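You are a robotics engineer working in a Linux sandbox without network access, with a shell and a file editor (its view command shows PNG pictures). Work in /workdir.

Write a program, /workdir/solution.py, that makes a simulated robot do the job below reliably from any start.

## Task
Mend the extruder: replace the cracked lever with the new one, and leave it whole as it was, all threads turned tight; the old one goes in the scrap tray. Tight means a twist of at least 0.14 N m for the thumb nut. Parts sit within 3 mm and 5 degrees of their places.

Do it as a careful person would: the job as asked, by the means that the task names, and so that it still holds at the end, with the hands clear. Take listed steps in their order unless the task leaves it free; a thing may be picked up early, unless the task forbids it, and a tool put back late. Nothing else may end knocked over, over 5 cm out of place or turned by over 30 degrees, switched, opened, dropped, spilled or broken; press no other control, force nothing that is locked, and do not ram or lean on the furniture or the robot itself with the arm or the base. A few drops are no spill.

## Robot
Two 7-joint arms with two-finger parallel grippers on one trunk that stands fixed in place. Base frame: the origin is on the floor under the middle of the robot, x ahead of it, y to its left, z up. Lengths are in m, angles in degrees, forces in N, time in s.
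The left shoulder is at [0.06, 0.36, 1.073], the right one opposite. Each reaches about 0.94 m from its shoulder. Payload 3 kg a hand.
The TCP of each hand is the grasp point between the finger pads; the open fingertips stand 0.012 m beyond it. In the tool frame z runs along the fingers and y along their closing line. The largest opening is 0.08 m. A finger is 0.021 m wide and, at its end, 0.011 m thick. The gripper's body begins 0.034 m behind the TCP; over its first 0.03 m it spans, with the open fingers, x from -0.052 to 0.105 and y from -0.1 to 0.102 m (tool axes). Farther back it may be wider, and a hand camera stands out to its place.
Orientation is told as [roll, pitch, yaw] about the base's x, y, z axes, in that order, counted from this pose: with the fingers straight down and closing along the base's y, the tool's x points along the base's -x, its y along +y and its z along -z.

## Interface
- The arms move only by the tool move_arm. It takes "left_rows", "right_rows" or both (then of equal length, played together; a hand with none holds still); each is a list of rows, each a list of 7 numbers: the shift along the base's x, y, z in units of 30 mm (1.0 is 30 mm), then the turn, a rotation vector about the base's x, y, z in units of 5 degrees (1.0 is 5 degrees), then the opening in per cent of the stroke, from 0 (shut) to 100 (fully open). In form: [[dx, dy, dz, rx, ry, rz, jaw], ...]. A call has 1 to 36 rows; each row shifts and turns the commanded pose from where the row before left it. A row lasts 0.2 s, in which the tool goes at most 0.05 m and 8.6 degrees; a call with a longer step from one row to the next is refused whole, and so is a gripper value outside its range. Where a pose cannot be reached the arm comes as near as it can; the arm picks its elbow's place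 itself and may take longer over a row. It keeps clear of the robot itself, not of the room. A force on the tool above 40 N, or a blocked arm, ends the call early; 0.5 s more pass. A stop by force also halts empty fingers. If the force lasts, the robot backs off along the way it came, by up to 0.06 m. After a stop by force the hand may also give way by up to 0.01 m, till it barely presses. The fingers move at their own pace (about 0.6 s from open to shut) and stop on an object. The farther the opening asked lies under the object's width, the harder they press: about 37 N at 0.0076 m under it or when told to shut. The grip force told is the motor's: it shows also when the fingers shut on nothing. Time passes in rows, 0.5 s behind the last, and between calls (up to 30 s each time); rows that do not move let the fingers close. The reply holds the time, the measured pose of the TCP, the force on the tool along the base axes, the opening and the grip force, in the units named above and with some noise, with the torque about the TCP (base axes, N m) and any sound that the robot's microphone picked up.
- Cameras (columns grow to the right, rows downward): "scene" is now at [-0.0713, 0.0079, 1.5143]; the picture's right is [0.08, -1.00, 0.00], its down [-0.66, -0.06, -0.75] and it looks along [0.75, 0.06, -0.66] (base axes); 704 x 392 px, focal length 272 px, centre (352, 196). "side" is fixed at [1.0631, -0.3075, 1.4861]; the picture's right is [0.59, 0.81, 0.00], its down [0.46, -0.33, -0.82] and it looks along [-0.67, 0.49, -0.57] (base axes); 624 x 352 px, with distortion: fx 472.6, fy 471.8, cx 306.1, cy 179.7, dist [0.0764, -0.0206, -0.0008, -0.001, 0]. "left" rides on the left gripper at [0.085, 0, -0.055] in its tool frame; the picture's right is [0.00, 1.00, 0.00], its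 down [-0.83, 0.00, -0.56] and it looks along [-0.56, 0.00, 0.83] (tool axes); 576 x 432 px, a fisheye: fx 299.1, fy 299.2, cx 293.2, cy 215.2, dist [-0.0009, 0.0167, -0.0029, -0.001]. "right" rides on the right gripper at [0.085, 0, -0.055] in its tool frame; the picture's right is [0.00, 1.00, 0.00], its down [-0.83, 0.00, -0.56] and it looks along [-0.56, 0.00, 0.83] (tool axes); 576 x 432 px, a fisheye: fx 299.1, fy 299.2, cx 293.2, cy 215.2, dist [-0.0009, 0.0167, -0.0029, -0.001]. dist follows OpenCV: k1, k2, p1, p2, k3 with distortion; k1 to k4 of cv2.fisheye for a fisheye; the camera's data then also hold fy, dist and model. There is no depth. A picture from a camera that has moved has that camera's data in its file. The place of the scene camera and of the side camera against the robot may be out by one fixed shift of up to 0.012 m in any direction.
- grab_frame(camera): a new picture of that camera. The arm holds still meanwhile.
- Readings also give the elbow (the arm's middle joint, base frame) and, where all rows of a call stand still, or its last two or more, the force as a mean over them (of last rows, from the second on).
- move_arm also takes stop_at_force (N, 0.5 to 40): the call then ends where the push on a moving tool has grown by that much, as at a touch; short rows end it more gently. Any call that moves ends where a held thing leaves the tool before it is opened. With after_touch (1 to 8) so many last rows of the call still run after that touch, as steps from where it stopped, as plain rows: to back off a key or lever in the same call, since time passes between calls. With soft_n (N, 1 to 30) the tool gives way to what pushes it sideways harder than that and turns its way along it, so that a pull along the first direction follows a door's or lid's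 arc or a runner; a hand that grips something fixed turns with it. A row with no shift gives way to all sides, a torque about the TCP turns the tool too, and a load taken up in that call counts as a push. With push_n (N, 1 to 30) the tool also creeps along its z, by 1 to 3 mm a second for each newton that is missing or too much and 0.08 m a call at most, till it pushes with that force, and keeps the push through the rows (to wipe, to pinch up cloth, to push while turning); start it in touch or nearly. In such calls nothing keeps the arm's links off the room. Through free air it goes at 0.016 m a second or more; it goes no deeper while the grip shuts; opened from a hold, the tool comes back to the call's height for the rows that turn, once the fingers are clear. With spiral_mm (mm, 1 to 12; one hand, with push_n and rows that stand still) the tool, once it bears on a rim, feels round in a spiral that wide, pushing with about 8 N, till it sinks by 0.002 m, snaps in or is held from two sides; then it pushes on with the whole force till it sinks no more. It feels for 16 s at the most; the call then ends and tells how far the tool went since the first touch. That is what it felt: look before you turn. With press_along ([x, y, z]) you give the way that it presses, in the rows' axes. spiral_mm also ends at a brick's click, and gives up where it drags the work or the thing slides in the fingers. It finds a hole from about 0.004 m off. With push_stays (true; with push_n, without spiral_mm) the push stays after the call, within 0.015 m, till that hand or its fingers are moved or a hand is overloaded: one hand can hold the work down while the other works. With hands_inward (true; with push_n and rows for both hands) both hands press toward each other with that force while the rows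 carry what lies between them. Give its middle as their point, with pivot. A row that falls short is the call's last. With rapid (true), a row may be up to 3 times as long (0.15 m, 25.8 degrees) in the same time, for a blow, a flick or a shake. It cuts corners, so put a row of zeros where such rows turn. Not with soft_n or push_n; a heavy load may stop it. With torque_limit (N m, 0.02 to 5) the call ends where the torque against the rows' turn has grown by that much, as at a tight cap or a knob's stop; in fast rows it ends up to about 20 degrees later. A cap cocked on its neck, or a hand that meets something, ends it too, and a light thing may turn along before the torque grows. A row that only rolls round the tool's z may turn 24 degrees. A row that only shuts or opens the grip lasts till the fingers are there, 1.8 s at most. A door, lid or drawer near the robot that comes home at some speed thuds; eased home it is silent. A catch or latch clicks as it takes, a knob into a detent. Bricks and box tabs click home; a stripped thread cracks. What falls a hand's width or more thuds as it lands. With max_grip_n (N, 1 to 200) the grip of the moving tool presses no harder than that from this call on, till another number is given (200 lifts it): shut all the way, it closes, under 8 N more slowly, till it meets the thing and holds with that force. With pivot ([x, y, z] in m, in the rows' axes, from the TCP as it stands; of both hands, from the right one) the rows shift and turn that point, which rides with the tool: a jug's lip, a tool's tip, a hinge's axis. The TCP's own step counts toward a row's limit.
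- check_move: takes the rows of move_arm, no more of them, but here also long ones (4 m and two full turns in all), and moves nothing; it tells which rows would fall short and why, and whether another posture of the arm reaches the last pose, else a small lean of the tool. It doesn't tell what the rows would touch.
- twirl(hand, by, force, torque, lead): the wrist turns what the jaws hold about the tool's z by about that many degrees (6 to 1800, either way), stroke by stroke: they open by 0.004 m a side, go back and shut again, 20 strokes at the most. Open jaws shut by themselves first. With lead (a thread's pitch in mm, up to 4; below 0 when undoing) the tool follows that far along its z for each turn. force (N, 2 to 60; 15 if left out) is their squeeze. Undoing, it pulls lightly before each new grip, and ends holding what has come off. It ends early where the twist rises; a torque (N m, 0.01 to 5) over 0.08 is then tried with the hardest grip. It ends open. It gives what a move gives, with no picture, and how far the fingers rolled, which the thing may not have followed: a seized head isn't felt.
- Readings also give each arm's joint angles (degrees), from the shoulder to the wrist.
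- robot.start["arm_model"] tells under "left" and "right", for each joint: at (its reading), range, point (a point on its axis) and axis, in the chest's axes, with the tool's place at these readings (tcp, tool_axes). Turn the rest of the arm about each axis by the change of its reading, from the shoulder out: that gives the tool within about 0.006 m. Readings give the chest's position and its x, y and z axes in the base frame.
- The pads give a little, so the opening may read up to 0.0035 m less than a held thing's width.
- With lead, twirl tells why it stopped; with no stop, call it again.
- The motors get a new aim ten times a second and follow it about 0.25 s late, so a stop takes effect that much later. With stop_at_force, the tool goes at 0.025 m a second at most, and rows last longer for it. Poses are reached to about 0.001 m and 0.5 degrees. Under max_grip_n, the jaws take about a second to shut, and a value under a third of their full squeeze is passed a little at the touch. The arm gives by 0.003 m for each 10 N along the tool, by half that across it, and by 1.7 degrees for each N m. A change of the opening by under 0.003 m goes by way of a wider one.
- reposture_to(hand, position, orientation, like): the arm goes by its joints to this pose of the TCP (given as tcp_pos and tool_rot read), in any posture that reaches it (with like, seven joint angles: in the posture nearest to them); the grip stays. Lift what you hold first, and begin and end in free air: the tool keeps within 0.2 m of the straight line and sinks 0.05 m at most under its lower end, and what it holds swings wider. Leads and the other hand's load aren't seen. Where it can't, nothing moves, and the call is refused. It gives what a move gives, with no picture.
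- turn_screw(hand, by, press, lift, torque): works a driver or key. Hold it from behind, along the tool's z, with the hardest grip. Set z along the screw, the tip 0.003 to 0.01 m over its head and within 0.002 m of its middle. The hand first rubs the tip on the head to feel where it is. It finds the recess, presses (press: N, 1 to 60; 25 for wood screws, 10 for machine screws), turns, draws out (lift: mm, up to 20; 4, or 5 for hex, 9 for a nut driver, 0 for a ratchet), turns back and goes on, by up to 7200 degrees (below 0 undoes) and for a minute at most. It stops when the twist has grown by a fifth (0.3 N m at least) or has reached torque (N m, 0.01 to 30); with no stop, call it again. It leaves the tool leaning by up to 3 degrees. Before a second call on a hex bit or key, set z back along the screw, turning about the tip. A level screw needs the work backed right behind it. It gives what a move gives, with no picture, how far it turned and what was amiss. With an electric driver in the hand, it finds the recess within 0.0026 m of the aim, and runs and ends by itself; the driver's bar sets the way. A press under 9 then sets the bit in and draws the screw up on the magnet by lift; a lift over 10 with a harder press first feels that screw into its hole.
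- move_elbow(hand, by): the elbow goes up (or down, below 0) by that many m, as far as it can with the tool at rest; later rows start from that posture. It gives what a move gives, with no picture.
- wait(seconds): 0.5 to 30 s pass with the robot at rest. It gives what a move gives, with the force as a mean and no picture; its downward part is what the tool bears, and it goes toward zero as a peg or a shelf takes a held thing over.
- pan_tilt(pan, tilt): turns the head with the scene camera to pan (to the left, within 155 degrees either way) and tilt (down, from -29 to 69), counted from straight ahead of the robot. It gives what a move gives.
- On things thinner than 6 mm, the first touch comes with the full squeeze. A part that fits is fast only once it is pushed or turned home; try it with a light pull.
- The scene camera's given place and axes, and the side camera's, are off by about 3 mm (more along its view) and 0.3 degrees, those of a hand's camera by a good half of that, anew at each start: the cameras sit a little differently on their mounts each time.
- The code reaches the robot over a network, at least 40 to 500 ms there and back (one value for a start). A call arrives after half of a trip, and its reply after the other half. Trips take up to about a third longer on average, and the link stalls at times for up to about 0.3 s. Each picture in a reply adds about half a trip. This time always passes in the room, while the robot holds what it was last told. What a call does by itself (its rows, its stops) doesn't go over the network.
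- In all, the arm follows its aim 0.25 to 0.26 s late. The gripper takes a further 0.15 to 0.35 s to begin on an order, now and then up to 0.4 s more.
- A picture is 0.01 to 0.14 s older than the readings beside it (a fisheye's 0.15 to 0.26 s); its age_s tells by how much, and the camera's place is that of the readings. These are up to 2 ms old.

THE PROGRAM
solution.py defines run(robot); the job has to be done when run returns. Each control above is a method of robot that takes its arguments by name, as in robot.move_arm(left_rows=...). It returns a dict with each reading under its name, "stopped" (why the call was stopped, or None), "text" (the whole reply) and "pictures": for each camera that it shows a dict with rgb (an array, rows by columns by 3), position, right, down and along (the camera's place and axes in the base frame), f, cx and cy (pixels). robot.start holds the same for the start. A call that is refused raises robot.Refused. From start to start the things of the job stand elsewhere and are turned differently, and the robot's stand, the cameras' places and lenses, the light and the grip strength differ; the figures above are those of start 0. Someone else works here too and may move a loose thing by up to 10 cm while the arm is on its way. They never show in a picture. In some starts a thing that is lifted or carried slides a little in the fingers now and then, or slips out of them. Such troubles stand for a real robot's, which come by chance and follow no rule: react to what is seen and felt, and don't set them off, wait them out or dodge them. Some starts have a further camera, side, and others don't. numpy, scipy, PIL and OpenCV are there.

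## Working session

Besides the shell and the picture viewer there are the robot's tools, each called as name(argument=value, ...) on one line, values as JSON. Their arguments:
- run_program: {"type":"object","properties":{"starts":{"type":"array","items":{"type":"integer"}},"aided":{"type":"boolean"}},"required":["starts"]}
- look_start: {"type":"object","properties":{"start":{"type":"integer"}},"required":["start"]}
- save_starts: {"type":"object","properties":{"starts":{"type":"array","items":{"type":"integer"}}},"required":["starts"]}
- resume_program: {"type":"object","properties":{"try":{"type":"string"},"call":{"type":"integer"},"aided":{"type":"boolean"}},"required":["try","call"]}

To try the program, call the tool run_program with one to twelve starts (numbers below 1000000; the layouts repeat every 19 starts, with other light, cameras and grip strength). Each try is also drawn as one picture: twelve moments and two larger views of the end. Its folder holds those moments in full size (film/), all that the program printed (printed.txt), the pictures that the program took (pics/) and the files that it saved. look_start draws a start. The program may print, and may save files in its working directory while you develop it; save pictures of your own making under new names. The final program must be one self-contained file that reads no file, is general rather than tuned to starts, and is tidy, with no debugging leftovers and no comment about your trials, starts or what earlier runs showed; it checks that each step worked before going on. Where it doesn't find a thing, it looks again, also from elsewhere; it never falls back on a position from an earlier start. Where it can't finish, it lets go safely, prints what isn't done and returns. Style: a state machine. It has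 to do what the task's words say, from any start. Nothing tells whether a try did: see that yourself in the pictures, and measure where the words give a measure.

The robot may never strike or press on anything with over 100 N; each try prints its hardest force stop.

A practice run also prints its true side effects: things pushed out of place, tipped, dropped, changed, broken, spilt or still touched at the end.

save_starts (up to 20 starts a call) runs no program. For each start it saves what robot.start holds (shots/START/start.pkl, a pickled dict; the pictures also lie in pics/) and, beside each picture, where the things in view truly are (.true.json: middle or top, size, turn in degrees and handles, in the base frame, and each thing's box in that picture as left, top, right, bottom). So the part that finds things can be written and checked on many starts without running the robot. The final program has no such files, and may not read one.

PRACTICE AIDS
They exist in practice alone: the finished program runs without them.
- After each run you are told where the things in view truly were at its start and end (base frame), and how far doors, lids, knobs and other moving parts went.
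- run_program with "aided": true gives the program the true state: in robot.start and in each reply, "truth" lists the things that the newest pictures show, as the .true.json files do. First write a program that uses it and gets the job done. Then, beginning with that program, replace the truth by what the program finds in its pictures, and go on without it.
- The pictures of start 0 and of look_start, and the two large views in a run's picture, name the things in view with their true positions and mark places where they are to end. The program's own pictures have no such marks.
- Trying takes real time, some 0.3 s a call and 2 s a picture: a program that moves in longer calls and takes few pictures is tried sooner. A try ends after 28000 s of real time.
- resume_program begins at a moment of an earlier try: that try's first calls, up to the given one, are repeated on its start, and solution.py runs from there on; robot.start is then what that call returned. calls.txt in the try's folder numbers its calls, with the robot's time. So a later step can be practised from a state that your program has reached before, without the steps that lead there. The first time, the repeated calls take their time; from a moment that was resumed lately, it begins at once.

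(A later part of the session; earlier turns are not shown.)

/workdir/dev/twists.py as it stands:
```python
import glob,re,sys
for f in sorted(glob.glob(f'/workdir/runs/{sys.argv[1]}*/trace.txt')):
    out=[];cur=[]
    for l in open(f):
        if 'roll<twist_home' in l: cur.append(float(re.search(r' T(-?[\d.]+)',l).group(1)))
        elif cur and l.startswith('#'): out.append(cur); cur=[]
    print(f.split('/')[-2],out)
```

View /workdir/v/s108.png

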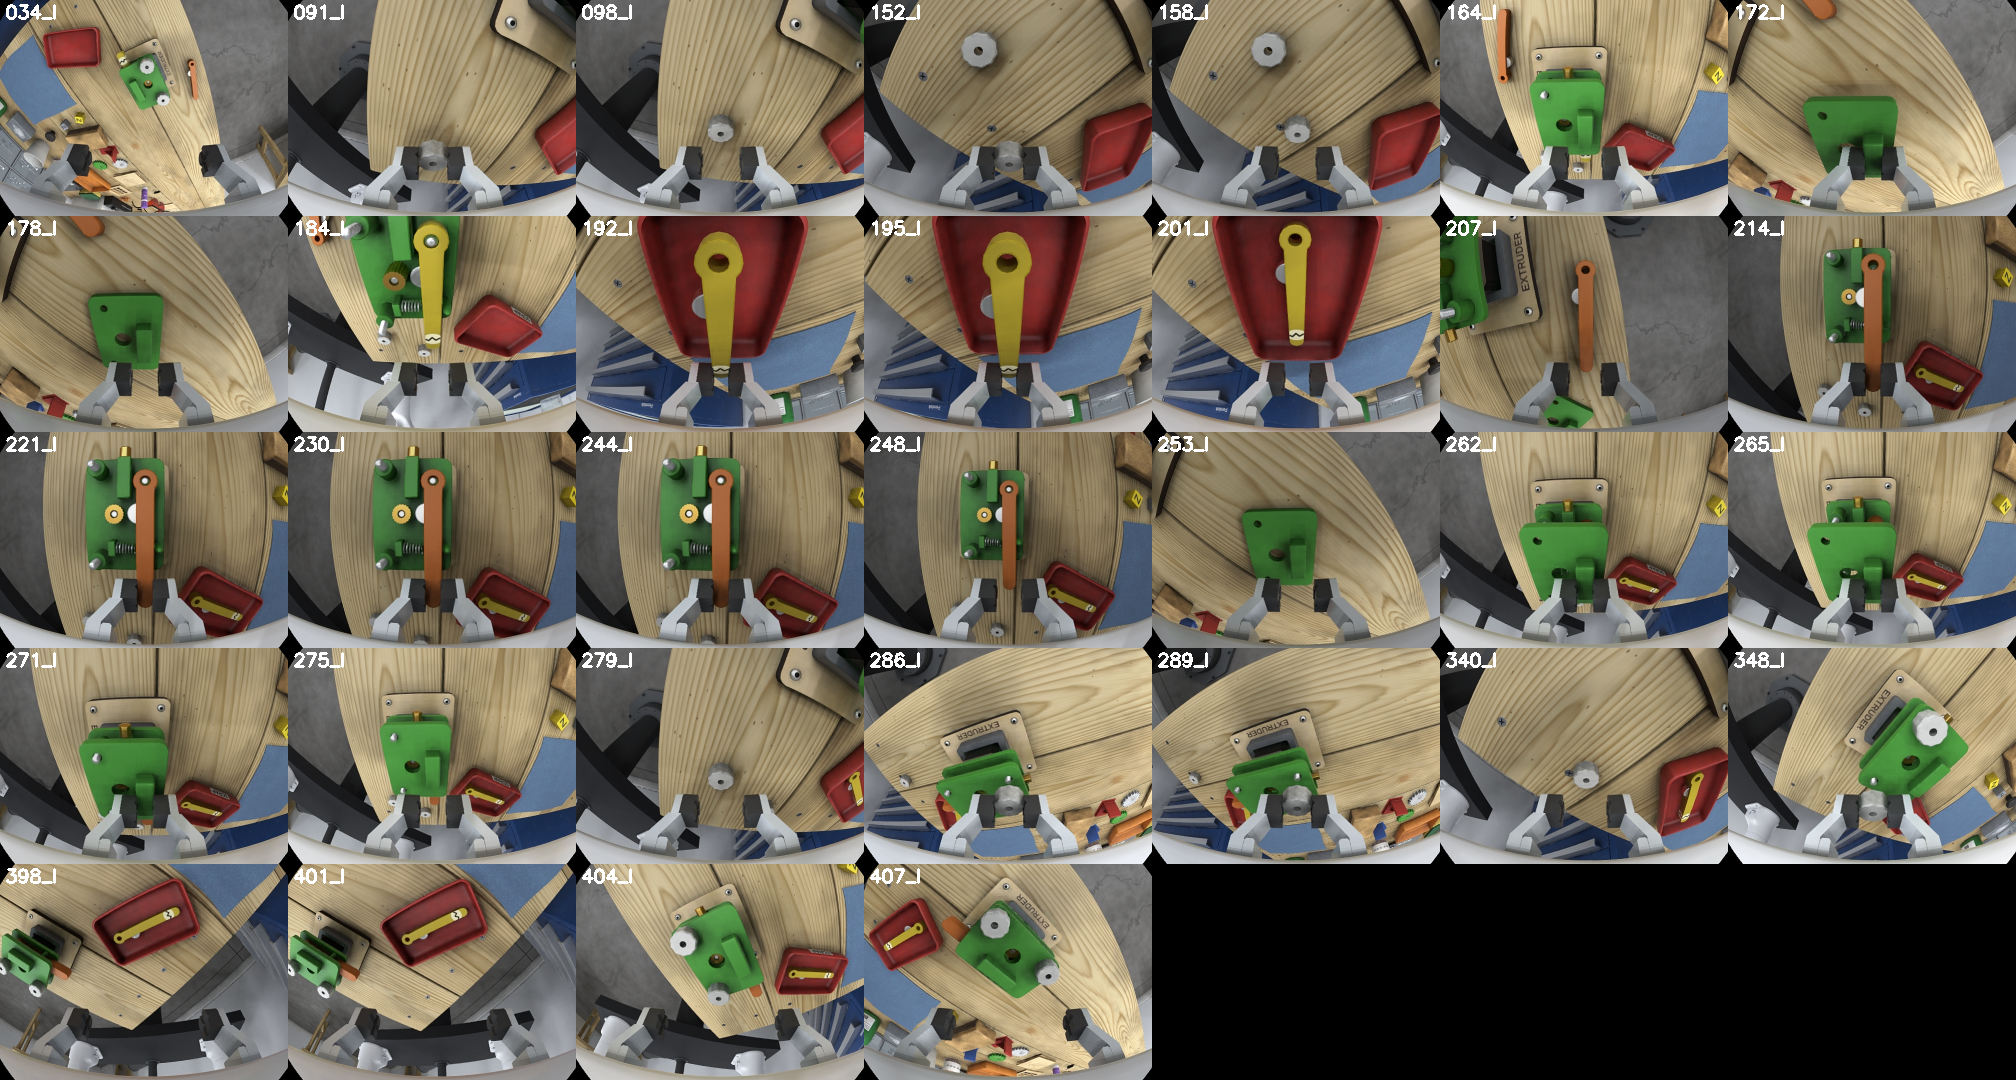

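View /workdir/v/s112.png

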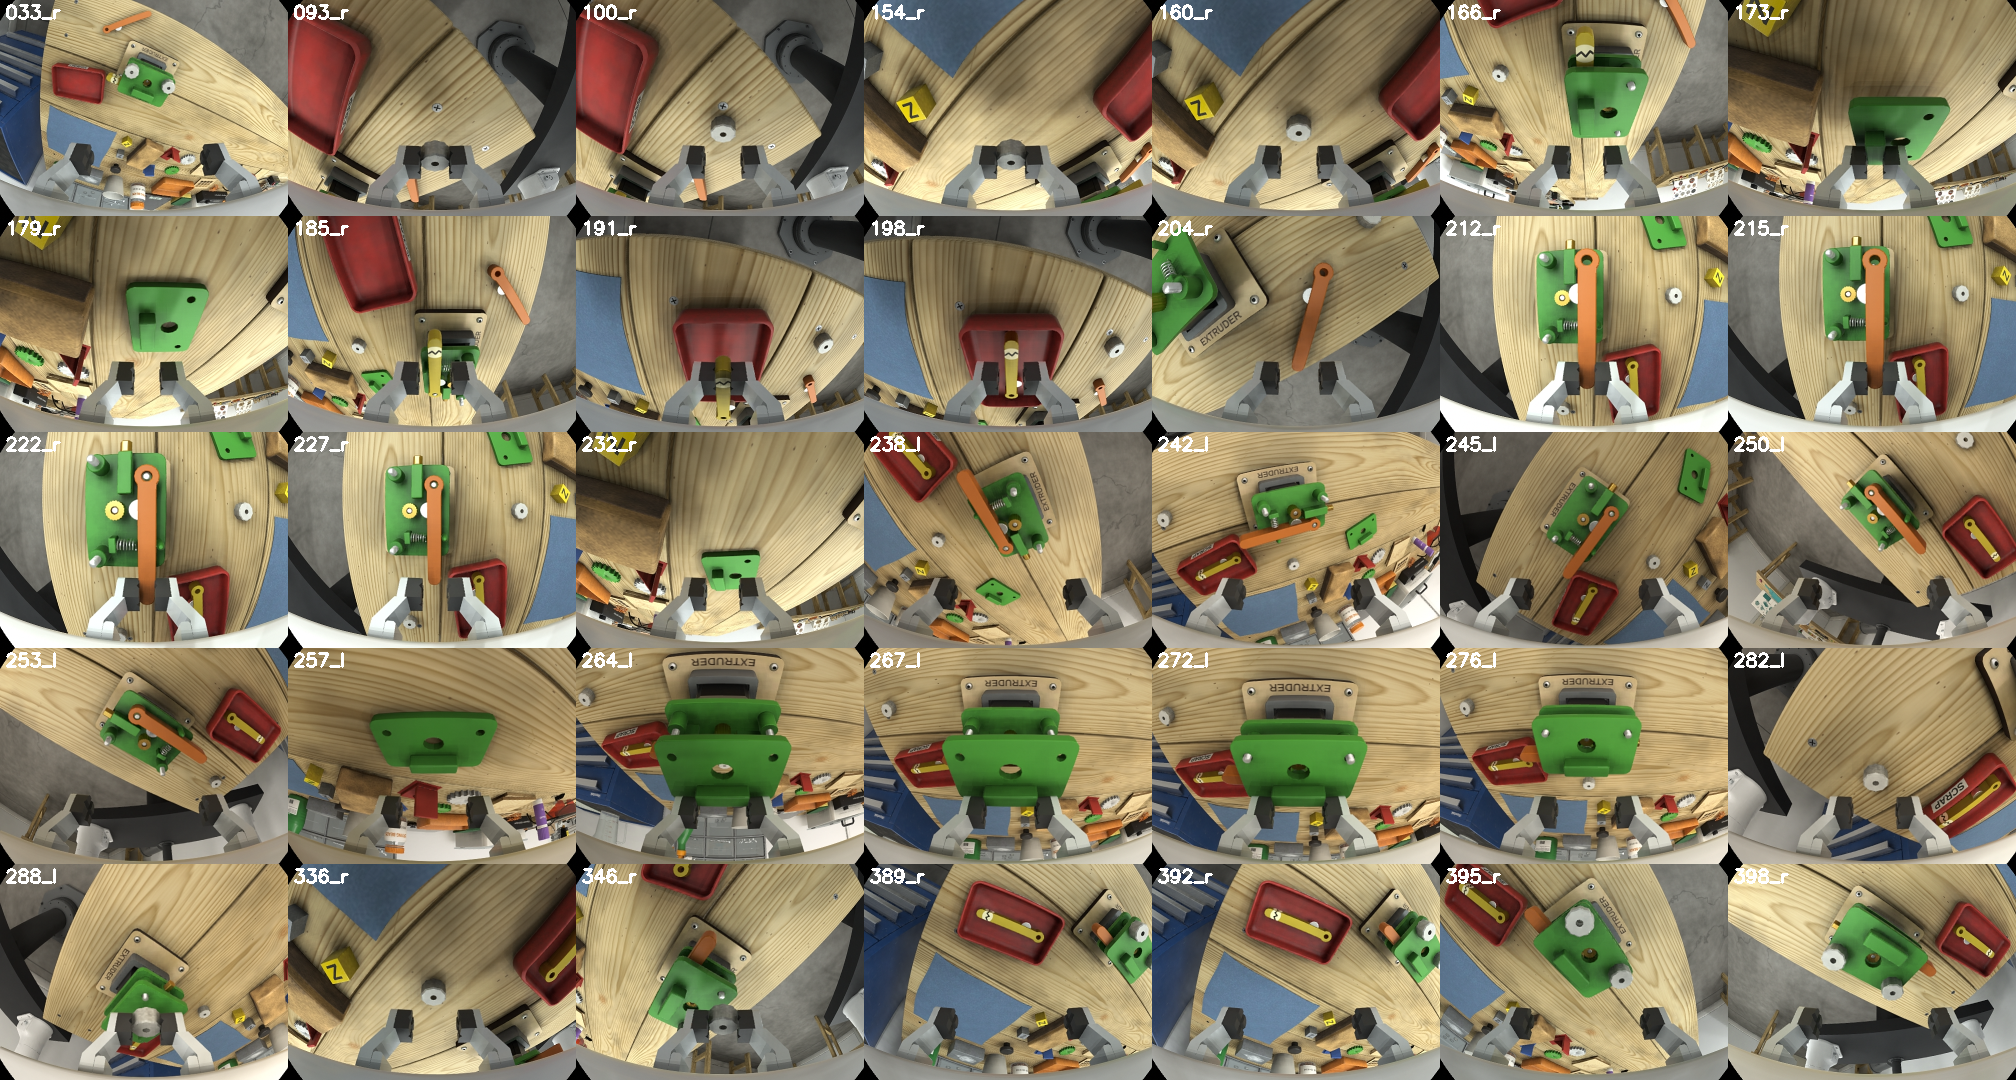

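```bash
cd /workdir && grep -nE "open\(|imread|imwrite|pickle|np\.(save|load)|truth|\bos\.|sleep|TODO|DEBUG|debug|trial|earlier|start [0-9]" solution.py; echo "--prints"; grep -n "print(" solution.py; echo "--imports"; grep -nE "^(import|from) " solution.py; python3 -m pyflakes solution.py 2>&1 | head; echo "--comments"; grep -nE "#" solution.py | grep -v -- "----" | cut -c1-150
```

```text
--prints
1831:                print(f"Setback ({state.value}): {setback}")
1840:                print(following.value.capitalize())
2064:        print("Not done: " + "; ".join(undone) if undone else "The extruder is mended.")
--imports
9:import collections
10:import enum
11:import functools
12:import heapq
13:import itertools
14:import math
16:import cv2
17:import numpy as np
18:from scipy import ndimage
19:from scipy.spatial import ConvexHull
20:from scipy.spatial.transform import Rotation
python3.13: No module named pyflakes
--comments
28:# Poses (4 x 4 matrices; lengths in m, angles in degrees)
98:# Shapes: every thing is a few upright convex prisms (measures in mm)
199:# The extruder's origin lies on the bench, under the middle of the cover.
207:# Upside down, the cover lies on its rib and one edge, tipped by this angle.
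246:# The hand, in the tool's axes: its body, its camera and the wrist.
264:# Pictures
339:# Fitting shapes to the edges in pictures
347:# Quality is the share of a shape's edges that lie where they should; evidence is those less the missing ones.
514:# Finding things that lie anywhere
640:# Arms
830:# What is known of the bench
833:# A handle is a place to grip, in the part's axes and in mm: its middle, the closing line, the width
834:# along it, how far below the middle the fingertips may go, and how far closing may swing the part round.
848:# A nut that is set down on its rim, so rolled, tips upright, or from its top onto its side.
851:# How far off a guess may be, in mm and degrees, for a part that lies flat and for one that may lean.
854:# A fit of this quality is believed; one of this quality leaves no room for a better one.
857:# Things are set down within the first distance of the extruder and looked for within the second.
1069:# Choosing an arm, a grip and a place
1079:# A load may tilt in the fingers. Its far end is carried higher by this share of its distance from them.
1082:# The hand may pitch about its closing line. Closing may also roll a lever a little.
1085:# After so many grips have failed, a loose part is dragged before it is tried again.
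1088:# The fingertips go at least this far beyond a handle's middle.
1091:# `tool` is the tool's pose in the part's axes as it closes, `held` the part's in the tool's once it has.
1331:# Looking, taking, putting and turning
1336:# The views for calibrating: the wrist's angle, the tool's lean and the cover's distance beyond the TCP.
1340:# A nut looks nearly the same either way up; it is taken for upside down only if that fits clearly better.
1343:# How far off a held part may be, in mm and degrees in the tool's axes.
1559:        part.lose()  # If the next moves fail they may have shifted it.
1793:# The job, as a state machine
```

```bash
cd /workdir && cp -r src src_bak_ctx10a && cp solution.py dev/solution_041.py && sed -n 1,40p solution.py
```

```text
"""Mends the extruder: the cracked lever goes in the scrap tray and the new one takes its place.

The things are found by fitting their shapes to the hand cameras' pictures. A
state machine undoes the thumb nuts, lifts the cover, swaps the levers, refits
the cover and tightens the nuts. Each step is checked by sight or by feel; one
that did not work is taken up again from what is then seen.
"""

import collections
import enum
import functools
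import heapq
import itertools
import math

import cv2
import numpy as np
from scipy import ndimage
from scipy.spatial import ConvexHull
from scipy.spatial.transform import Rotation

MM = 0.001
UP = np.array([0.0, 0.0, 1.0])
FINGERS_DOWN = np.diag([-1.0, 1.0, -1.0, 1.0])


# ---------------------------------------------------------------------------
# Poses (4 x 4 matrices; lengths in m, angles in degrees)
# ---------------------------------------------------------------------------

def pose(shift=(0, 0, 0), turn=(0, 0, 0)):
    """The pose with this place and this rotation vector."""
    result = np.eye(4)
    result[:3, :3] = cv2.Rodrigues(np.radians(np.array(turn, float)))[0]
    result[:3, 3] = shift
    return result


def flat(x, y, z, yaw=0.0):
    return pose((x, y, z), (0, 0, yaw))
```

run_program(starts=[119,120,121,122,123,124,125,126,127,128,129,130], aided=false)

```text
start 119: the program ran to its end; ended at 837 s after 399 calls; force stops 0; side effects: none; picture: runs/042_start119/film.png
truly, at the start (base frame, m): new lever middle [0.832, 0.05, 0.906], turned 163.0 degrees; extruder cover middle [0.737, 0.013, 0.975], turned -135.0 degrees; thumb nut middle [0.747, 0.045, 0.979], turned -135.0 degrees; thumb nut middle [0.704, 0.003, 0.979], turned -135.0 degrees; cracked lever middle [0.733, -0.009, 0.96], turned -135.0 degrees; scrap tray top [0.769, -0.136, 0.904], turned -142.0 degrees; scrap tray middle [0.769, -0.136, 0.911], turned -142.0 degrees; cleaning cloth middle [0.866, -0.261, 0.901]
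truly, at the end (base frame, m): new lever middle [0.734, -0.009, 0.96], turned -135.0 degrees; extruder cover middle [0.737, 0.012, 0.975], turned -135.0 degrees; drive gear middle [0.734, 0.016, 0.96], turned -135.0 degrees; thumb nut middle [0.747, 0.045, 0.979], turned -63.0 degrees; thumb nut middle [0.704, 0.003, 0.979], turned -76.0 degrees; cracked lever middle [0.77, -0.135, 0.91], turned -142.0 degrees; scrap tray top [0.769, -0.136, 0.904], turned -142.0 degrees
Look over the bench
Undo the thumb nuts
Setback (undo the thumb nuts): stopped in row 25 (left hand): the held thing left the tool; the commanded pose is now the measured one
Recover
Undo the thumb nuts
Lift off the cover
Put the cracked lever in the scrap tray
Fit the new lever
Refit the cover
Tighten the thumb nuts
Inspect the work
Withdraw
Done
The extruder is mended.

start 120: the program ran to its end; ended at 583 s after 328 calls; force stops 0; side effects: none; picture: runs/042_start120/film.png
truly, at the start (base frame, m): new lever middle [0.467, -0.15, 0.906], turned -44.0 degrees; extruder cover middle [0.595, -0.058, 0.975], turned -135.0 degrees; thumb nut middle [0.605, -0.025, 0.979], turned -135.0 degrees; thumb nut middle [0.563, -0.068, 0.979], turned -135.0 degrees; cracked lever middle [0.592, -0.08, 0.96], turned -135.0 degrees; scrap tray top [0.602, -0.165, 0.904], turned -138.0 degrees; glass cleaner bottle trigger middle [0.807, -0.523, 1.08], turned to -0.0 degrees (shut 0.0, open 20.0); scrap tray middle [0.602, -0.165, 0.911], turned -138.0 degrees; cleaning cloth middle [0.725, -0.332, 0.901]; glass cleaner bottle middle [0.82, -0.495, 1.012], turned 65.0 degrees; printed cube middle [0.76, -0.173, 0.91], turned 13.0 degrees
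truly, at the end (base frame, m): new lever middle [0.592, -0.08, 0.96], turned -135.0 degrees; extruder cover middle [0.596, -0.058, 0.975], turned -135.0 degrees; thumb nut middle [0.605, -0.025, 0.979], turned -63.0 degrees; thumb nut middle [0.563, -0.068, 0.979], turned 48.0 degrees; cracked lever middle [0.602, -0.163, 0.91], turned -138.0 degrees; scrap tray top [0.602, -0.165, 0.904], turned -138.0 degrees
truly, parts that move: glass cleaner bottle trigger turns from 0 (shut) to 20 (open) degrees: -0 at the start, -0 to -0 on the way, -0 at the end
Look over the bench
Undo the thumb nuts
Lift off the cover
Put the cracked lever in the scrap tray
Fit the new lever
Refit the cover
Tighten the thumb nuts
Inspect the work
Withdraw
Done
The extruder is mended.

start 121: the program ran to its end; ended at 595 s after 336 calls; force stops 0; side effects: none; picture: runs/042_start121/film.png
truly, at the start (base frame, m): new lever middle [0.711, 0.047, 0.906], turned -43.0 degrees; extruder cover middle [0.631, 0.119, 0.975], turned -135.0 degrees; thumb nut middle [0.641, 0.151, 0.979], turned -135.0 degrees; thumb nut middle [0.598, 0.109, 0.979], turned -135.0 degrees; cracked lever middle [0.627, 0.097, 0.96], turned -135.0 degrees; scrap tray top [0.547, 0.018, 0.904], turned -9.0 degrees; scrap tray middle [0.547, 0.018, 0.911], turned -9.0 degrees; glass cleaner bottle trigger middle [0.843, -0.346, 1.08], turned to -0.0 degrees (shut 0.0, open 20.0); cleaning cloth middle [0.76, -0.155, 0.901]
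truly, at the end (base frame, m): new lever middle [0.628, 0.096, 0.96], turned -135.0 degrees; extruder cover middle [0.631, 0.119, 0.975], turned -135.0 degrees; drive gear middle [0.628, 0.122, 0.96], turned -135.0 degrees; thumb nut middle [0.641, 0.151, 0.979], turned -50.0 degrees; thumb nut middle [0.598, 0.109, 0.979], turned -62.0 degrees; cracked lever middle [0.549, 0.019, 0.91], turned 171.0 degrees; scrap tray top [0.547, 0.018, 0.904], turned -9.0 degrees; measuring jug middle [0.636, -0.651, 1.032], turned 15.0 degrees
truly, parts that move: glass cleaner bottle trigger turns from 0 (shut) to 20 (open) degrees: -0 at the start, -0 to -0 on the way, -0 at the end
Look over the bench
Undo the thumb nuts
Lift off the cover
Put the cracked lever in the scrap tray
Fit the new lever
Refit the cover
Setback (refit the cover): the cover is not where it was
Recover
Refit the cover
Tighten the thumb nuts
Inspect the work
Withdraw
Done
The extruder is mended.

start 122: the program ran to its end; ended at 625 s after 332 calls; force stops 0; side effects: none; picture: runs/042_start122/film.png
truly, at the start (base frame, m): new lever middle [0.552, -0.028, 0.906], turned -2.0 degrees; extruder cover middle [0.666, 0.084, 0.975], turned -135.0 degrees; thumb nut middle [0.676, 0.116, 0.979], turned -135.0 degrees; thumb nut middle [0.634, 0.074, 0.979], turned -135.0 degrees; cracked lever middle [0.663, 0.062, 0.96], turned -135.0 degrees; scrap tray top [0.72, -0.03, 0.904], turned -135.0 degrees; scrap tray middle [0.72, -0.03, 0.911], turned -135.0 degrees
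truly, at the end (base frame, m): new lever middle [0.663, 0.062, 0.96], turned -135.0 degrees; extruder cover middle [0.667, 0.083, 0.975], turned -135.0 degrees; drive gear middle [0.663, 0.086, 0.96], turned -135.0 degrees; thumb nut middle [0.676, 0.116, 0.979], turned -60.0 degrees; thumb nut middle [0.634, 0.074, 0.979], turned -25.0 degrees; cracked lever middle [0.721, -0.027, 0.91], turned -135.0 degrees; scrap tray top [0.72, -0.03, 0.904], turned -135.0 degrees
Look over the bench
Undo the thumb nuts
Lift off the cover
Put the cracked lever in the scrap tray
Fit the new lever
Refit the cover
Tighten the thumb nuts
Inspect the work
Withdraw
Done
The extruder is mended.

start 123: the program ran to its end; ended at 689 s after 343 calls; force stops 0; side effects: none; picture: runs/042_start123/film.png
truly, at the start (base frame, m): new lever middle [0.58, 0.118, 0.906], turned -108.0 degrees; extruder cover middle [0.631, 0.048, 0.975], turned -135.0 degrees; thumb nut middle [0.641, 0.081, 0.979], turned -135.0 degrees; thumb nut middle [0.598, 0.038, 0.979], turned -135.0 degrees; cracked lever middle [0.627, 0.026, 0.96], turned -135.0 degrees; scrap tray top [0.639, -0.074, 0.904], turned -143.0 degrees; scrap tray middle [0.639, -0.074, 0.911], turned -143.0 degrees; cleaning cloth middle [0.76, -0.226, 0.901]; glass cleaner bottle trigger middle [0.843, -0.417, 1.08], turned to -0.0 degrees (shut 0.0, open 20.0); printed cube middle [0.796, -0.067, 0.91], turned 13.0 degrees; printed cube middle [0.838, -0.109, 0.91], turned 50.0 degrees; glass cleaner bottle middle [0.856, -0.389, 1.012], turned 65.0 degrees; sanding block middle [0.863, -0.042, 0.915], turned -55.0 degrees
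truly, at the end (base frame, m): new lever middle [0.627, 0.026, 0.96], turned -135.0 degrees; extruder cover middle [0.631, 0.048, 0.975], turned -136.0 degrees; drive gear middle [0.628, 0.051, 0.96], turned -135.0 degrees; thumb nut middle [0.641, 0.081, 0.979], turned -61.0 degrees; thumb nut middle [0.598, 0.038, 0.979], turned -69.0 degrees; cracked lever middle [0.641, -0.071, 0.91], turned -143.0 degrees; scrap tray top [0.639, -0.074, 0.904], turned -143.0 degrees
truly, parts that move: glass cleaner bottle trigger turns from 0 (shut) to 20 (open) degrees: -0 at the start, -0 to -0 on the way, -0 at the end
Look over the bench
Undo the thumb nuts
Lift off the cover
Put the cracked lever in the scrap tray
Fit the new lever
Refit the cover
Tighten the thumb nuts
Inspect the work
Withdraw
Done
The extruder is mended.

start 124: the program ran to its end; ended at 700 s after 351 calls; force stops 0; side effects: none; picture: runs/042_start124/film.png
truly, at the start (base frame, m): new lever middle [0.79, 0.159, 0.906], turned 0.0 degrees; extruder cover middle [0.701, 0.048, 0.975], turned -135.0 degrees; thumb nut middle [0.711, 0.081, 0.979], turned -135.0 degrees; thumb nut middle [0.669, 0.038, 0.979], turned -135.0 degrees; cracked lever middle [0.698, 0.026, 0.96], turned -135.0 degrees; scrap tray top [0.739, -0.062, 0.904], turned 52.0 degrees; scrap tray middle [0.739, -0.062, 0.911], turned 52.0 degrees
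truly, at the end (base frame, m): new lever middle [0.698, 0.026, 0.96], turned -135.0 degrees; extruder cover middle [0.702, 0.048, 0.975], turned -135.0 degrees; thumb nut middle [0.711, 0.081, 0.979], turned -60.0 degrees; thumb nut middle [0.669, 0.038, 0.979], turned -91.0 degrees; cracked lever middle [0.739, -0.059, 0.91], turned -128.0 degrees; scrap tray top [0.739, -0.062, 0.904], turned 52.0 degrees
Look over the bench
Undo the thumb nuts
Lift off the cover
Put the cracked lever in the scrap tray
Fit the new lever
Refit the cover
Tighten the thumb nuts
Inspect the work
Withdraw
Done
The extruder is mended.

start 125: the program ran to its end; ended at 592 s after 335 calls; force stops 0; side effects: none; picture: runs/042_start125/film.png
truly, at the start (base frame, m): new lever middle [0.651, 0.08, 0.906], turned -44.0 degrees; extruder cover middle [0.595, 0.013, 0.975], turned -135.0 degrees; thumb nut middle [0.605, 0.045, 0.979], turned -135.0 degrees; thumb nut middle [0.563, 0.003, 0.979], turned -135.0 degrees; cracked lever middle [0.592, -0.009, 0.96], turned -135.0 degrees; scrap tray top [0.518, -0.084, 0.904], turned 83.0 degrees; scrap tray middle [0.518, -0.084, 0.911], turned 83.0 degrees; glass cleaner bottle trigger middle [0.807, -0.452, 1.08], turned to -0.0 degrees (shut 0.0, open 20.0); cleaning cloth middle [0.725, -0.261, 0.901]
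truly, at the end (base frame, m): new lever middle [0.592, -0.009, 0.96], turned -134.0 degrees; extruder cover middle [0.596, 0.012, 0.975], turned -135.0 degrees; drive gear middle [0.593, 0.016, 0.96], turned -135.0 degrees; thumb nut middle [0.605, 0.045, 0.979], turned -68.0 degrees; thumb nut middle [0.563, 0.003, 0.979], turned -74.0 degrees; cracked lever middle [0.517, -0.082, 0.91], turned -96.0 degrees; scrap tray top [0.521, -0.085, 0.904], turned 84.0 degrees
truly, parts that move: glass cleaner bottle trigger turns from 0 (shut) to 20 (open) degrees: -0 at the start, -0 to -0 on the way, -0 at the end
Look over the bench
Undo the thumb nuts
Lift off the cover
Put the cracked lever in the scrap tray
Fit the new lever
Refit the cover
Tighten the thumb nuts
Inspect the work
Withdraw
Done
The extruder is mended.

start 126: the program ran to its end; ended at 545 s after 318 calls; force stops 0; side effects: none; picture: runs/042_start126/film.png
truly, at the start (base frame, m): new lever middle [0.648, 0.071, 0.906], turned 55.0 degrees; extruder cover middle [0.56, -0.023, 0.975], turned -135.0 degrees; drive gear middle [0.557, -0.02, 0.96], turned -135.0 degrees; thumb nut middle [0.57, 0.01, 0.979], turned -135.0 degrees; thumb nut middle [0.528, -0.033, 0.979], turned -135.0 degrees; cracked lever middle [0.557, -0.045, 0.96], turned -135.0 degrees; scrap tray top [0.551, -0.198, 0.904], turned -139.0 degrees; scrap tray middle [0.551, -0.198, 0.911], turned -139.0 degrees; cleaning cloth middle [0.69, -0.297, 0.901]; glass cleaner bottle trigger middle [0.772, -0.487, 1.08], turned to -0.0 degrees (shut 0.0, open 20.0); printed cube middle [0.725, -0.138, 0.91], turned 13.0 degrees; glass cleaner bottle middle [0.785, -0.46, 1.012], turned 65.0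 degrees; printed cube middle [0.767, -0.18, 0.91], turned 50.0 degrees; printed knob middle [0.831, -0.23, 0.913], turned 87.0 degrees; sanding block middle [0.792, -0.113, 0.915], turned -55.0 degrees; printed block middle [0.849, -0.354, 0.917], turned -135.0 degrees
truly, at the end (base frame, m): new lever middle [0.557, -0.045, 0.96], turned -135.0 degrees; extruder cover middle [0.561, -0.023, 0.975], turned -135.0 degrees; thumb nut middle [0.57, 0.01, 0.979], turned -123.0 degrees; thumb nut middle [0.528, -0.033, 0.979], turned -46.0 degrees; cracked lever middle [0.549, -0.195, 0.91], turned -139.0 degrees; scrap tray top [0.551, -0.198, 0.904], turned -139.0 degrees; glass cleaner bottle trigger middle [0.772, -0.487, 1.08], turned to -0.0 degrees (shut 0.0, open 20.0); scrap tray middle [0.551, -0.198, 0.911], turned -139.0 degrees
truly, parts that move: glass cleaner bottle trigger turns from 0 (shut) to 20 (open) degrees: -0 at the start, -0 to -0 on the way, -0 at the end
Look over the bench
Undo the thumb nuts
Lift off the cover
Put the cracked lever in the scrap tray
Fit the new lever
Refit the cover
Tighten the thumb nuts
Inspect the work
Withdraw
Done
The extruder is mended.

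start 127: the program ran to its end; ended at 686 s after 328 calls; force stops 0; side effects: none; picture: runs/042_start127/film.png
truly, at the start (base frame, m): new lever middle [0.686, 0.146, 0.906], turned 34.0 degrees; extruder cover middle [0.701, 0.048, 0.975], turned -135.0 degrees; thumb nut middle [0.711, 0.081, 0.979], turned -135.0 degrees; thumb nut middle [0.669, 0.038, 0.979], turned -135.0 degrees; cracked lever middle [0.698, 0.026, 0.96], turned -135.0 degrees; scrap tray top [0.698, -0.108, 0.904], turned 107.0 degrees; scrap tray middle [0.698, -0.108, 0.911], turned 107.0 degrees; glass cleaner bottle trigger middle [0.913, -0.417, 1.08], turned to -0.0 degrees (shut 0.0, open 20.0); cleaning cloth middle [0.831, -0.226, 0.901]; glass cleaner bottle middle [0.926, -0.389, 1.012], turned 65.0 degrees
truly, at the end (base frame, m): new lever middle [0.698, 0.026, 0.96], turned -135.0 degrees; extruder cover middle [0.702, 0.048, 0.975], turned -135.0 degrees; drive gear middle [0.699, 0.051, 0.96], turned -135.0 degrees; thumb nut middle [0.711, 0.081, 0.979], turned -57.0 degrees; thumb nut middle [0.669, 0.038, 0.979], turned -73.0 degrees; cracked lever middle [0.696, -0.106, 0.91], turned -73.0 degrees; scrap tray top [0.698, -0.108, 0.904], turned 107.0 degrees
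truly, parts that move: glass cleaner bottle trigger turns from 0 (shut) to 20 (open) degrees: -0 at the start, -0 to -0 on the way, -0 at the end
Look over the bench
Undo the thumb nuts
Lift off the cover
Put the cracked lever in the scrap tray
Fit the new lever
Refit the cover
Tighten the thumb nuts
Inspect the work
Withdraw
Done
The extruder is mended.

start 128: the program ran to its end; ended at 780 s after 348 calls; force stops 0; side effects: none; picture: runs/042_start128/film.png
truly, at the start (base frame, m): new lever middle [0.67, 0.124, 0.906], turned 31.0 degrees; extruder cover middle [0.595, 0.013, 0.975], turned -135.0 degrees; thumb nut middle [0.605, 0.045, 0.979], turned -135.0 degrees; thumb nut middle [0.563, 0.003, 0.979], turned -135.0 degrees; cracked lever middle [0.592, -0.009, 0.96], turned -135.0 degrees; scrap tray top [0.614, -0.138, 0.904], turned -117.0 degrees; glass cleaner bottle trigger middle [0.807, -0.452, 1.08], turned to -0.0 degrees (shut 0.0, open 20.0); scrap tray middle [0.614, -0.138, 0.911], turned -117.0 degrees; cleaning cloth middle [0.725, -0.261, 0.901]; glass cleaner bottle middle [0.82, -0.424, 1.012], turned 65.0 degrees
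truly, at the end (base frame, m): new lever middle [0.592, -0.009, 0.96], turned -136.0 degrees; extruder cover middle [0.596, 0.012, 0.975], turned -135.0 degrees; drive gear middle [0.593, 0.016, 0.96], turned -135.0 degrees; thumb nut middle [0.605, 0.045, 0.979], turned -73.0 degrees; thumb nut middle [0.563, 0.003, 0.979], turned -73.0 degrees; cracked lever middle [0.614, -0.137, 0.91], turned -117.0 degrees; scrap tray top [0.614, -0.138, 0.904], turned -117.0 degrees
truly, parts that move: glass cleaner bottle trigger turns from 0 (shut) to 20 (open) degrees: -0 at the start, -0 to -0 on the way, -0 at the end
Look over the bench
Undo the thumb nuts
Lift off the cover
Put the cracked lever in the scrap tray
Fit the new lever
Refit the cover
Tighten the thumb nuts
Inspect the work
Withdraw
Done
The extruder is mended.

start 129: the program ran to its end; ended at 605 s after 339 calls; force stops 0; side effects: none; picture: runs/042_start129/film.png
truly, at the start (base frame, m): new lever middle [0.506, 0.037, 0.906], turned -80.0 degrees; extruder cover middle [0.631, 0.119, 0.975], turned -135.0 degrees; thumb nut middle [0.641, 0.151, 0.979], turned -135.0 degrees; thumb nut middle [0.598, 0.109, 0.979], turned -135.0 degrees; cracked lever middle [0.627, 0.097, 0.96], turned -135.0 degrees; scrap tray top [0.652, -0.017, 0.904], turned -2.0 degrees; scrap tray middle [0.652, -0.017, 0.911], turned -2.0 degrees; glass cleaner bottle trigger middle [0.843, -0.346, 1.08], turned to -0.0 degrees (shut 0.0, open 20.0); cleaning cloth middle [0.76, -0.155, 0.901]; printed cube middle [0.795, 0.004, 0.91], turned 13.0 degrees; glass cleaner bottle middle [0.856, -0.318, 1.012], turned 65.0 degrees
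truly, at the end (base frame, m): new lever middle [0.628, 0.096, 0.96], turned -134.0 degrees; extruder cover middle [0.631, 0.119, 0.975], turned -135.0 degrees; drive gear middle [0.628, 0.122, 0.96], turned -135.0 degrees; thumb nut middle [0.641, 0.151, 0.979], turned -53.0 degrees; thumb nut middle [0.598, 0.109, 0.979], turned -55.0 degrees; cracked lever middle [0.649, -0.019, 0.91], turned -2.0 degrees; scrap tray top [0.652, -0.017, 0.904], turned -2.0 degrees; measuring jug middle [0.637, -0.65, 1.032], turned 15.0 degrees
truly, parts that move: glass cleaner bottle trigger turns from 0 (shut) to 20 (open) degrees: -0 at the start, -0 to -0 on the way, -0 at the end
Look over the bench
Undo the thumb nuts
Lift off the cover
Put the cracked lever in the scrap tray
Fit the new lever
Refit the cover
Tighten the thumb nuts
Inspect the work
Withdraw
Done
The extruder is mended.

start 130: the program ran to its end; ended at 625 s after 347 calls; force stops 1, the hardest at 40 N; side effects: none; picture: runs/042_start130/film.png
truly, at the start (base frame, m): new lever middle [0.567, -0.073, 0.906], turned 95.0 degrees; extruder cover middle [0.701, 0.048, 0.975], turned -135.0 degrees; thumb nut middle [0.711, 0.081, 0.979], turned -135.0 degrees; thumb nut middle [0.669, 0.038, 0.979], turned -135.0 degrees; cracked lever middle [0.698, 0.026, 0.96], turned -135.0 degrees; scrap tray top [0.677, -0.123, 0.904], turned -128.0 degrees; scrap tray middle [0.677, -0.123, 0.911], turned -128.0 degrees; cleaning cloth middle [0.831, -0.226, 0.901]; glass cleaner bottle trigger middle [0.913, -0.417, 1.08], turned to -0.0 degrees (shut 0.0, open 20.0); printed cube middle [0.866, -0.067, 0.91], turned 13.0 degrees
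truly, at the end (base frame, m): new lever middle [0.698, 0.026, 0.96], turned -135.0 degrees; extruder cover middle [0.702, 0.048, 0.975], turned -135.0 degrees; drive gear middle [0.699, 0.051, 0.96], turned -135.0 degrees; thumb nut middle [0.711, 0.081, 0.979], turned -68.0 degrees; thumb nut middle [0.669, 0.038, 0.979], turned -68.0 degrees; cracked lever middle [0.677, -0.121, 0.91], turned -128.0 degrees; scrap tray top [0.677, -0.123, 0.904], turned -128.0 degrees
truly, parts that move: glass cleaner bottle trigger turns from 0 (shut) to 20 (open) degrees: -0 at the start, -0 to -0 on the way, -0 at the end
Look over the bench
Undo the thumb nuts
Lift off the cover
Put the cracked lever in the scrap tray
Fit the new lever
Refit the cover
Tighten the thumb nuts
Inspect the work
Withdraw
Done
The extruder is mended.
```

```bash
cd /workdir && python3 dev/twists.py 040; python3 - <<'EOF'
import glob, cv2, numpy as np
tiles=[]
for s in range(119,131):
    fs=sorted(f for f in glob.glob(f'runs/042_start{s}/pics/*.png') if 'left' in f or 'right' in f)
    row=[]
    for f in (fs[-4],fs[-1]):
        im=cv2.imread(f)[40:340,130:450].copy()
        cv2.putText(im,str(s),(5,22),0,0.7,(255,255,255),2)
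        row.append(im)
    tiles.append(np.hstack(row))
sheet=np.vstack([np.hstack(tiles[i:i+3]) for i in range(0,12,3)])
cv2.imwrite('v/final042.png',cv2.resize(sheet,None,fx=0.8,fy=0.8,interpolation=cv2.INTER_AREA))
EOF
cat dev/tr.sh; grep -n "start_thread" runs/040_start102/trace.txt | head -20 | cut -c1-200; grep -n "LEAD\b.*=" src/20_shapes.py
```

```text
040_start100 [[0.03, 0.18, 0.26, 0.25], [0.15, 0.15, 0.27, 0.33]]
040_start101 [[0.08, 0.16, 0.25, 0.34], [0.16, 0.09, 0.25, 0.3]]
040_start102 [[0.16, 0.25, 0.25], [0.11, 0.18, 0.35]]
040_start103 [[0.12, 0.19, 0.19, 0.26, 0.39], [0.03, 0.23, 0.14, 0.18, 0.45]]
040_start104 [[0.22, 0.23, 0.34], [0.14, 0.2, 0.2, 0.23, 0.39]]
040_start105 [[0.12, 0.18, 0.29, 0.32], [0.07, 0.22, 0.15, 0.3, 0.43]]
040_start106 [[0.14, 0.26, 0.35], [0.13, 0.14, 0.19, 0.28, 0.42]]
040_start71 [[0.06, 0.13, 0.19, 0.34], [0.08, 0.16, 0.18, 0.16, 0.33]]
040_start72 [[0.03, 0.09, 0.21, 0.3], [0.17, 0.19, 0.27, 0.26]]
040_start73 [[0.12, 0.22, 0.23, 0.29], [0.17, 0.07, 0.21, 0.25, 0.46]]
040_start76 [[0.11, 0.27, 0.23], [0.04, 0.11, 0.18, 0.23, 0.31]]
040_start77 [[0.15, 0.23, 0.24, 0.26], [0.15, 0.23, 0.28]]
#!/bin/bash
# usage: tr.sh run from to [width]
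awk -v a=$2 -v b=$3 '/^#[0-9]+/{n=substr($1,2)+0} n>=a&&n<=b' /workdir/runs/$1/trace.txt | grep -v "go<rise\|look<\|^   saved\|recognise<examine\|examine<hunt\|go<travel<view" | sed 's/; the commanded pose.*//; s/the force on the tool changed by as much as was asked/FORCE/; s/<carry_out//; s/ j3 -\?[0-9]*//; s/  */ /g' | cut -c1-${4:-190}
286:#229 450.9 L roll<start_thread<fit_nuts n18 d[ 0.05 -1.58  0.  ] r142 | [ 642.5  149.6 1004.6] [0.2, -0.3, 78.8] F[0.3, 0.3, 0.5] T0.01 g18.9/39 j3 3 j7 100
287:#230 452.4 L go<centre_over<start_thread n3 d[-2.34  1.13 -9.57] r-0 | [639.  152.1 995.8] [0.0, 0.2, 79.2] F[-0.6, 0.2, -0.2] T0.01 g18.9/39 j3 3 j7 99
289:#232 455.8 L shift<sink<start_thread n10 d[  0.     0.   -11.57] r0 | [640.5 151.  989.6] [0.1, 0.2, 79.2] F[-1.1, 2.9, -0.3] T0.02 g18.9/39 j3 3 j7 100 STOP stopped in row 7 (left hand): the forc
290:#233 456.9 L shift<start_thread<fit_nuts n1 d[ 0.   0.  -0.8] r0 | [640.5 151.  989.6] [0.1, 0.2, 79.2] F[-1.1, 1.8, 0.1] T0.01 g18.9/39 j3 3 j7 100
291:#234 464.9 L roll<stroke<start_thread n36 d[0.85 0.22 0.  ] r-288 | [641.1 151.4 989.1] [0.1, 0.1, 151.0] F[-1.4, 3.0, -1.4] T0.02 g18.9/39 j3 38 j7 -180
292:#235 466.4 L shift<is_held_back<start_thread n6 d[0. 0. 8.] r0 | [641.1 151.4 989.1] [0.1, 0.2, 150.9] F[0.4, 0.5, 0.5] T-0.03 g18.9/39 j3 38 j7 -180 STOP stopped in row 3 (left hand): the force o
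293:#236 467.9 L shift<set_fingers<start_thread n1 d[0. 0. 0.] r0 | [642.  150.2 989.1] [0.1, 0.1, 150.6] F[-0.79, 0.23, 0.19] T0.0 g25.1/0 j3 38 j7 -180
342:#282 557.6 L roll<start_thread<fit_nuts n22 d[-0.9 -1.8  0. ] r174 | [ 598.   109.2 1006.4] [-0.5, 0.2, 75.1] F[-0.6, 0.1, 0.2] T0.03 g19.0/39 j3 5 j7 101
343:#283 559.0 L go<centre_over<start_thread n3 d[ -0.32  -1.08 -11.4 ] r-0 | [598.8 106.8 994.3] [0.2, -0.2, 75.0] F[-0.1, -0.1, -0.3] T0.0 g19.0/39 j3 5 j7 101
346:#286 563.9 L shift<sink<start_thread n9 d[ 0.    0.   -9.91] r0 | [597.9 108.4 989.7] [0.1, -0.2, 75.0] F[1.1, -0.8, -2.4] T-0.01 g19.0/39 j3 5 j7 101 STOP stopped in row 7 (left hand): the force 
347:#287 564.9 L shift<start_thread<fit_nuts n1 d[ 0.   0.  -0.8] r0 | [598.  108.4 990.1] [0.1, -0.2, 75.0] F[-0.2, -0.4, 0.3] T0.0 g19.0/39 j3 5 j7 101
348:#288 573.0 L roll<stroke<start_thread n36 d[1.14 0.22 0.  ] r-290 | [598.9 108.5 989.1] [0.0, -0.1, 145.0] F[3.2, -0.5, -1.3] T0.02 g19.0/40 j3 34 j7 -183
349:#289 574.3 L shift<is_held_back<start_thread n6 d[0. 0. 8.] r0 | [598.9 108.5 989.1] [0.0, -0.1, 145.1] F[3.5, -1.8, -1.2] T0.02 g19.0/39 j3 34 j7 -183 STOP stopped in row 2 (left hand): the force
350:#290 575.8 L shift<set_fingers<start_thread n1 d[0. 0. 0.] r0 | [597.9 109.6 989.2] [0.0, -0.1, 144.6] F[1.38, -0.14, -0.56] T0.03 g24.8/0 j3 34 j7 -183
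110:LEAD, THREAD_LENGTH = 0.8 * MM, 3.3 * MM
```

View /workdir/v/final042.png

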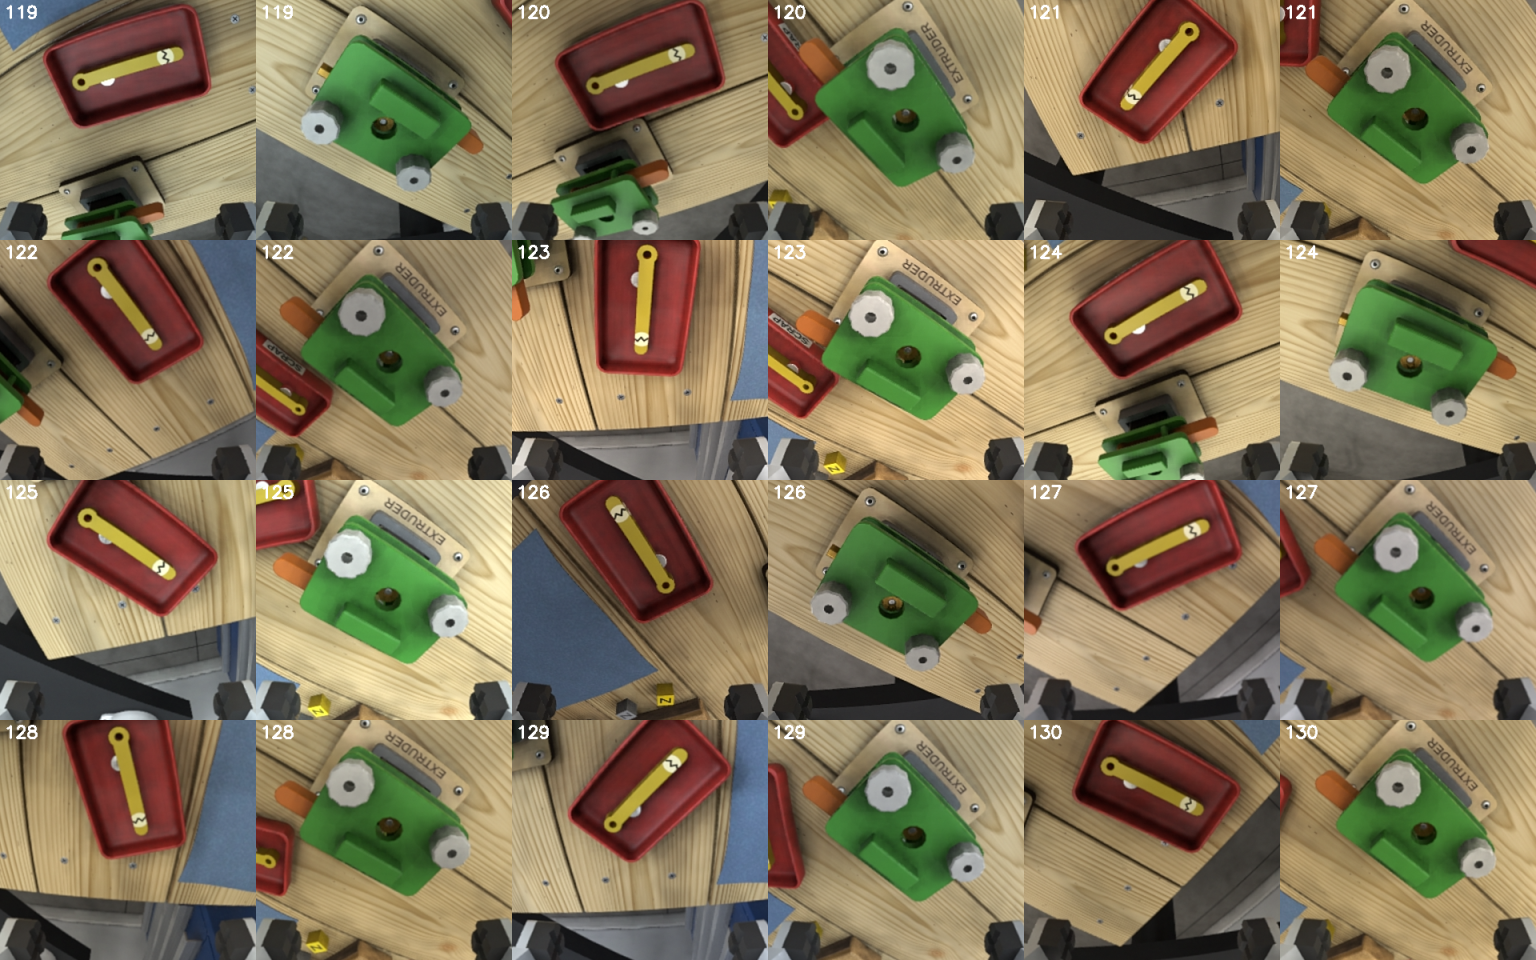

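```bash
cd /workdir && grep -vE "^[0-9]+ [0-9.]+ s [a-z_]+$" runs/042_start130/calls.txt | head; ls runs/042_start130/pics | grep png | tr '\n' ' '; python3 - <<'EOF'
import cv2, numpy as np, glob, os
rows=[]
for s,sl in ((119,slice(7,21)),(130,slice(-14,None))):
    fs=sorted(f for f in glob.glob(f'runs/042_start{s}/pics/*.png') if ('left' in f or 'right' in f) and '000_' not in f)[sl]
    ims=[]
    for f in fs:
        im=cv2.resize(cv2.imread(f),(256,192),interpolation=cv2.INTER_AREA); cv2.putText(im,f'{s} '+os.path.basename(f)[:5],(5,18),0,0.55,(255,255,255),2); ims.append(im)
    rows+=[np.hstack(ims[:7]),np.hstack(ims[7:14])]
cv2.imwrite('v/s119_130.png',np.vstack(rows))
EOF
cmp solution.py runs/042_start130/solution.py && echo same
```

```text
000_left.png 000_right.png 000_scene.png 000_side.png 005_left.png 010_left.png 014_left.png 019_left.png 022_left.png 027_left.png 031_left.png 035_left.png 092_left.png 099_left.png 154_left.png 161_left.png 167_left.png 177_left.png 183_left.png 189_left.png 199_left.png 205_left.png 211_left.png 220_left.png 227_left.png 231_left.png 237_left.png 245_left.png 251_left.png 256_left.png 261_left.png 270_left.png 320_left.png 329_left.png 384_left.png 387_left.png 390_left.png 393_left.png same
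```

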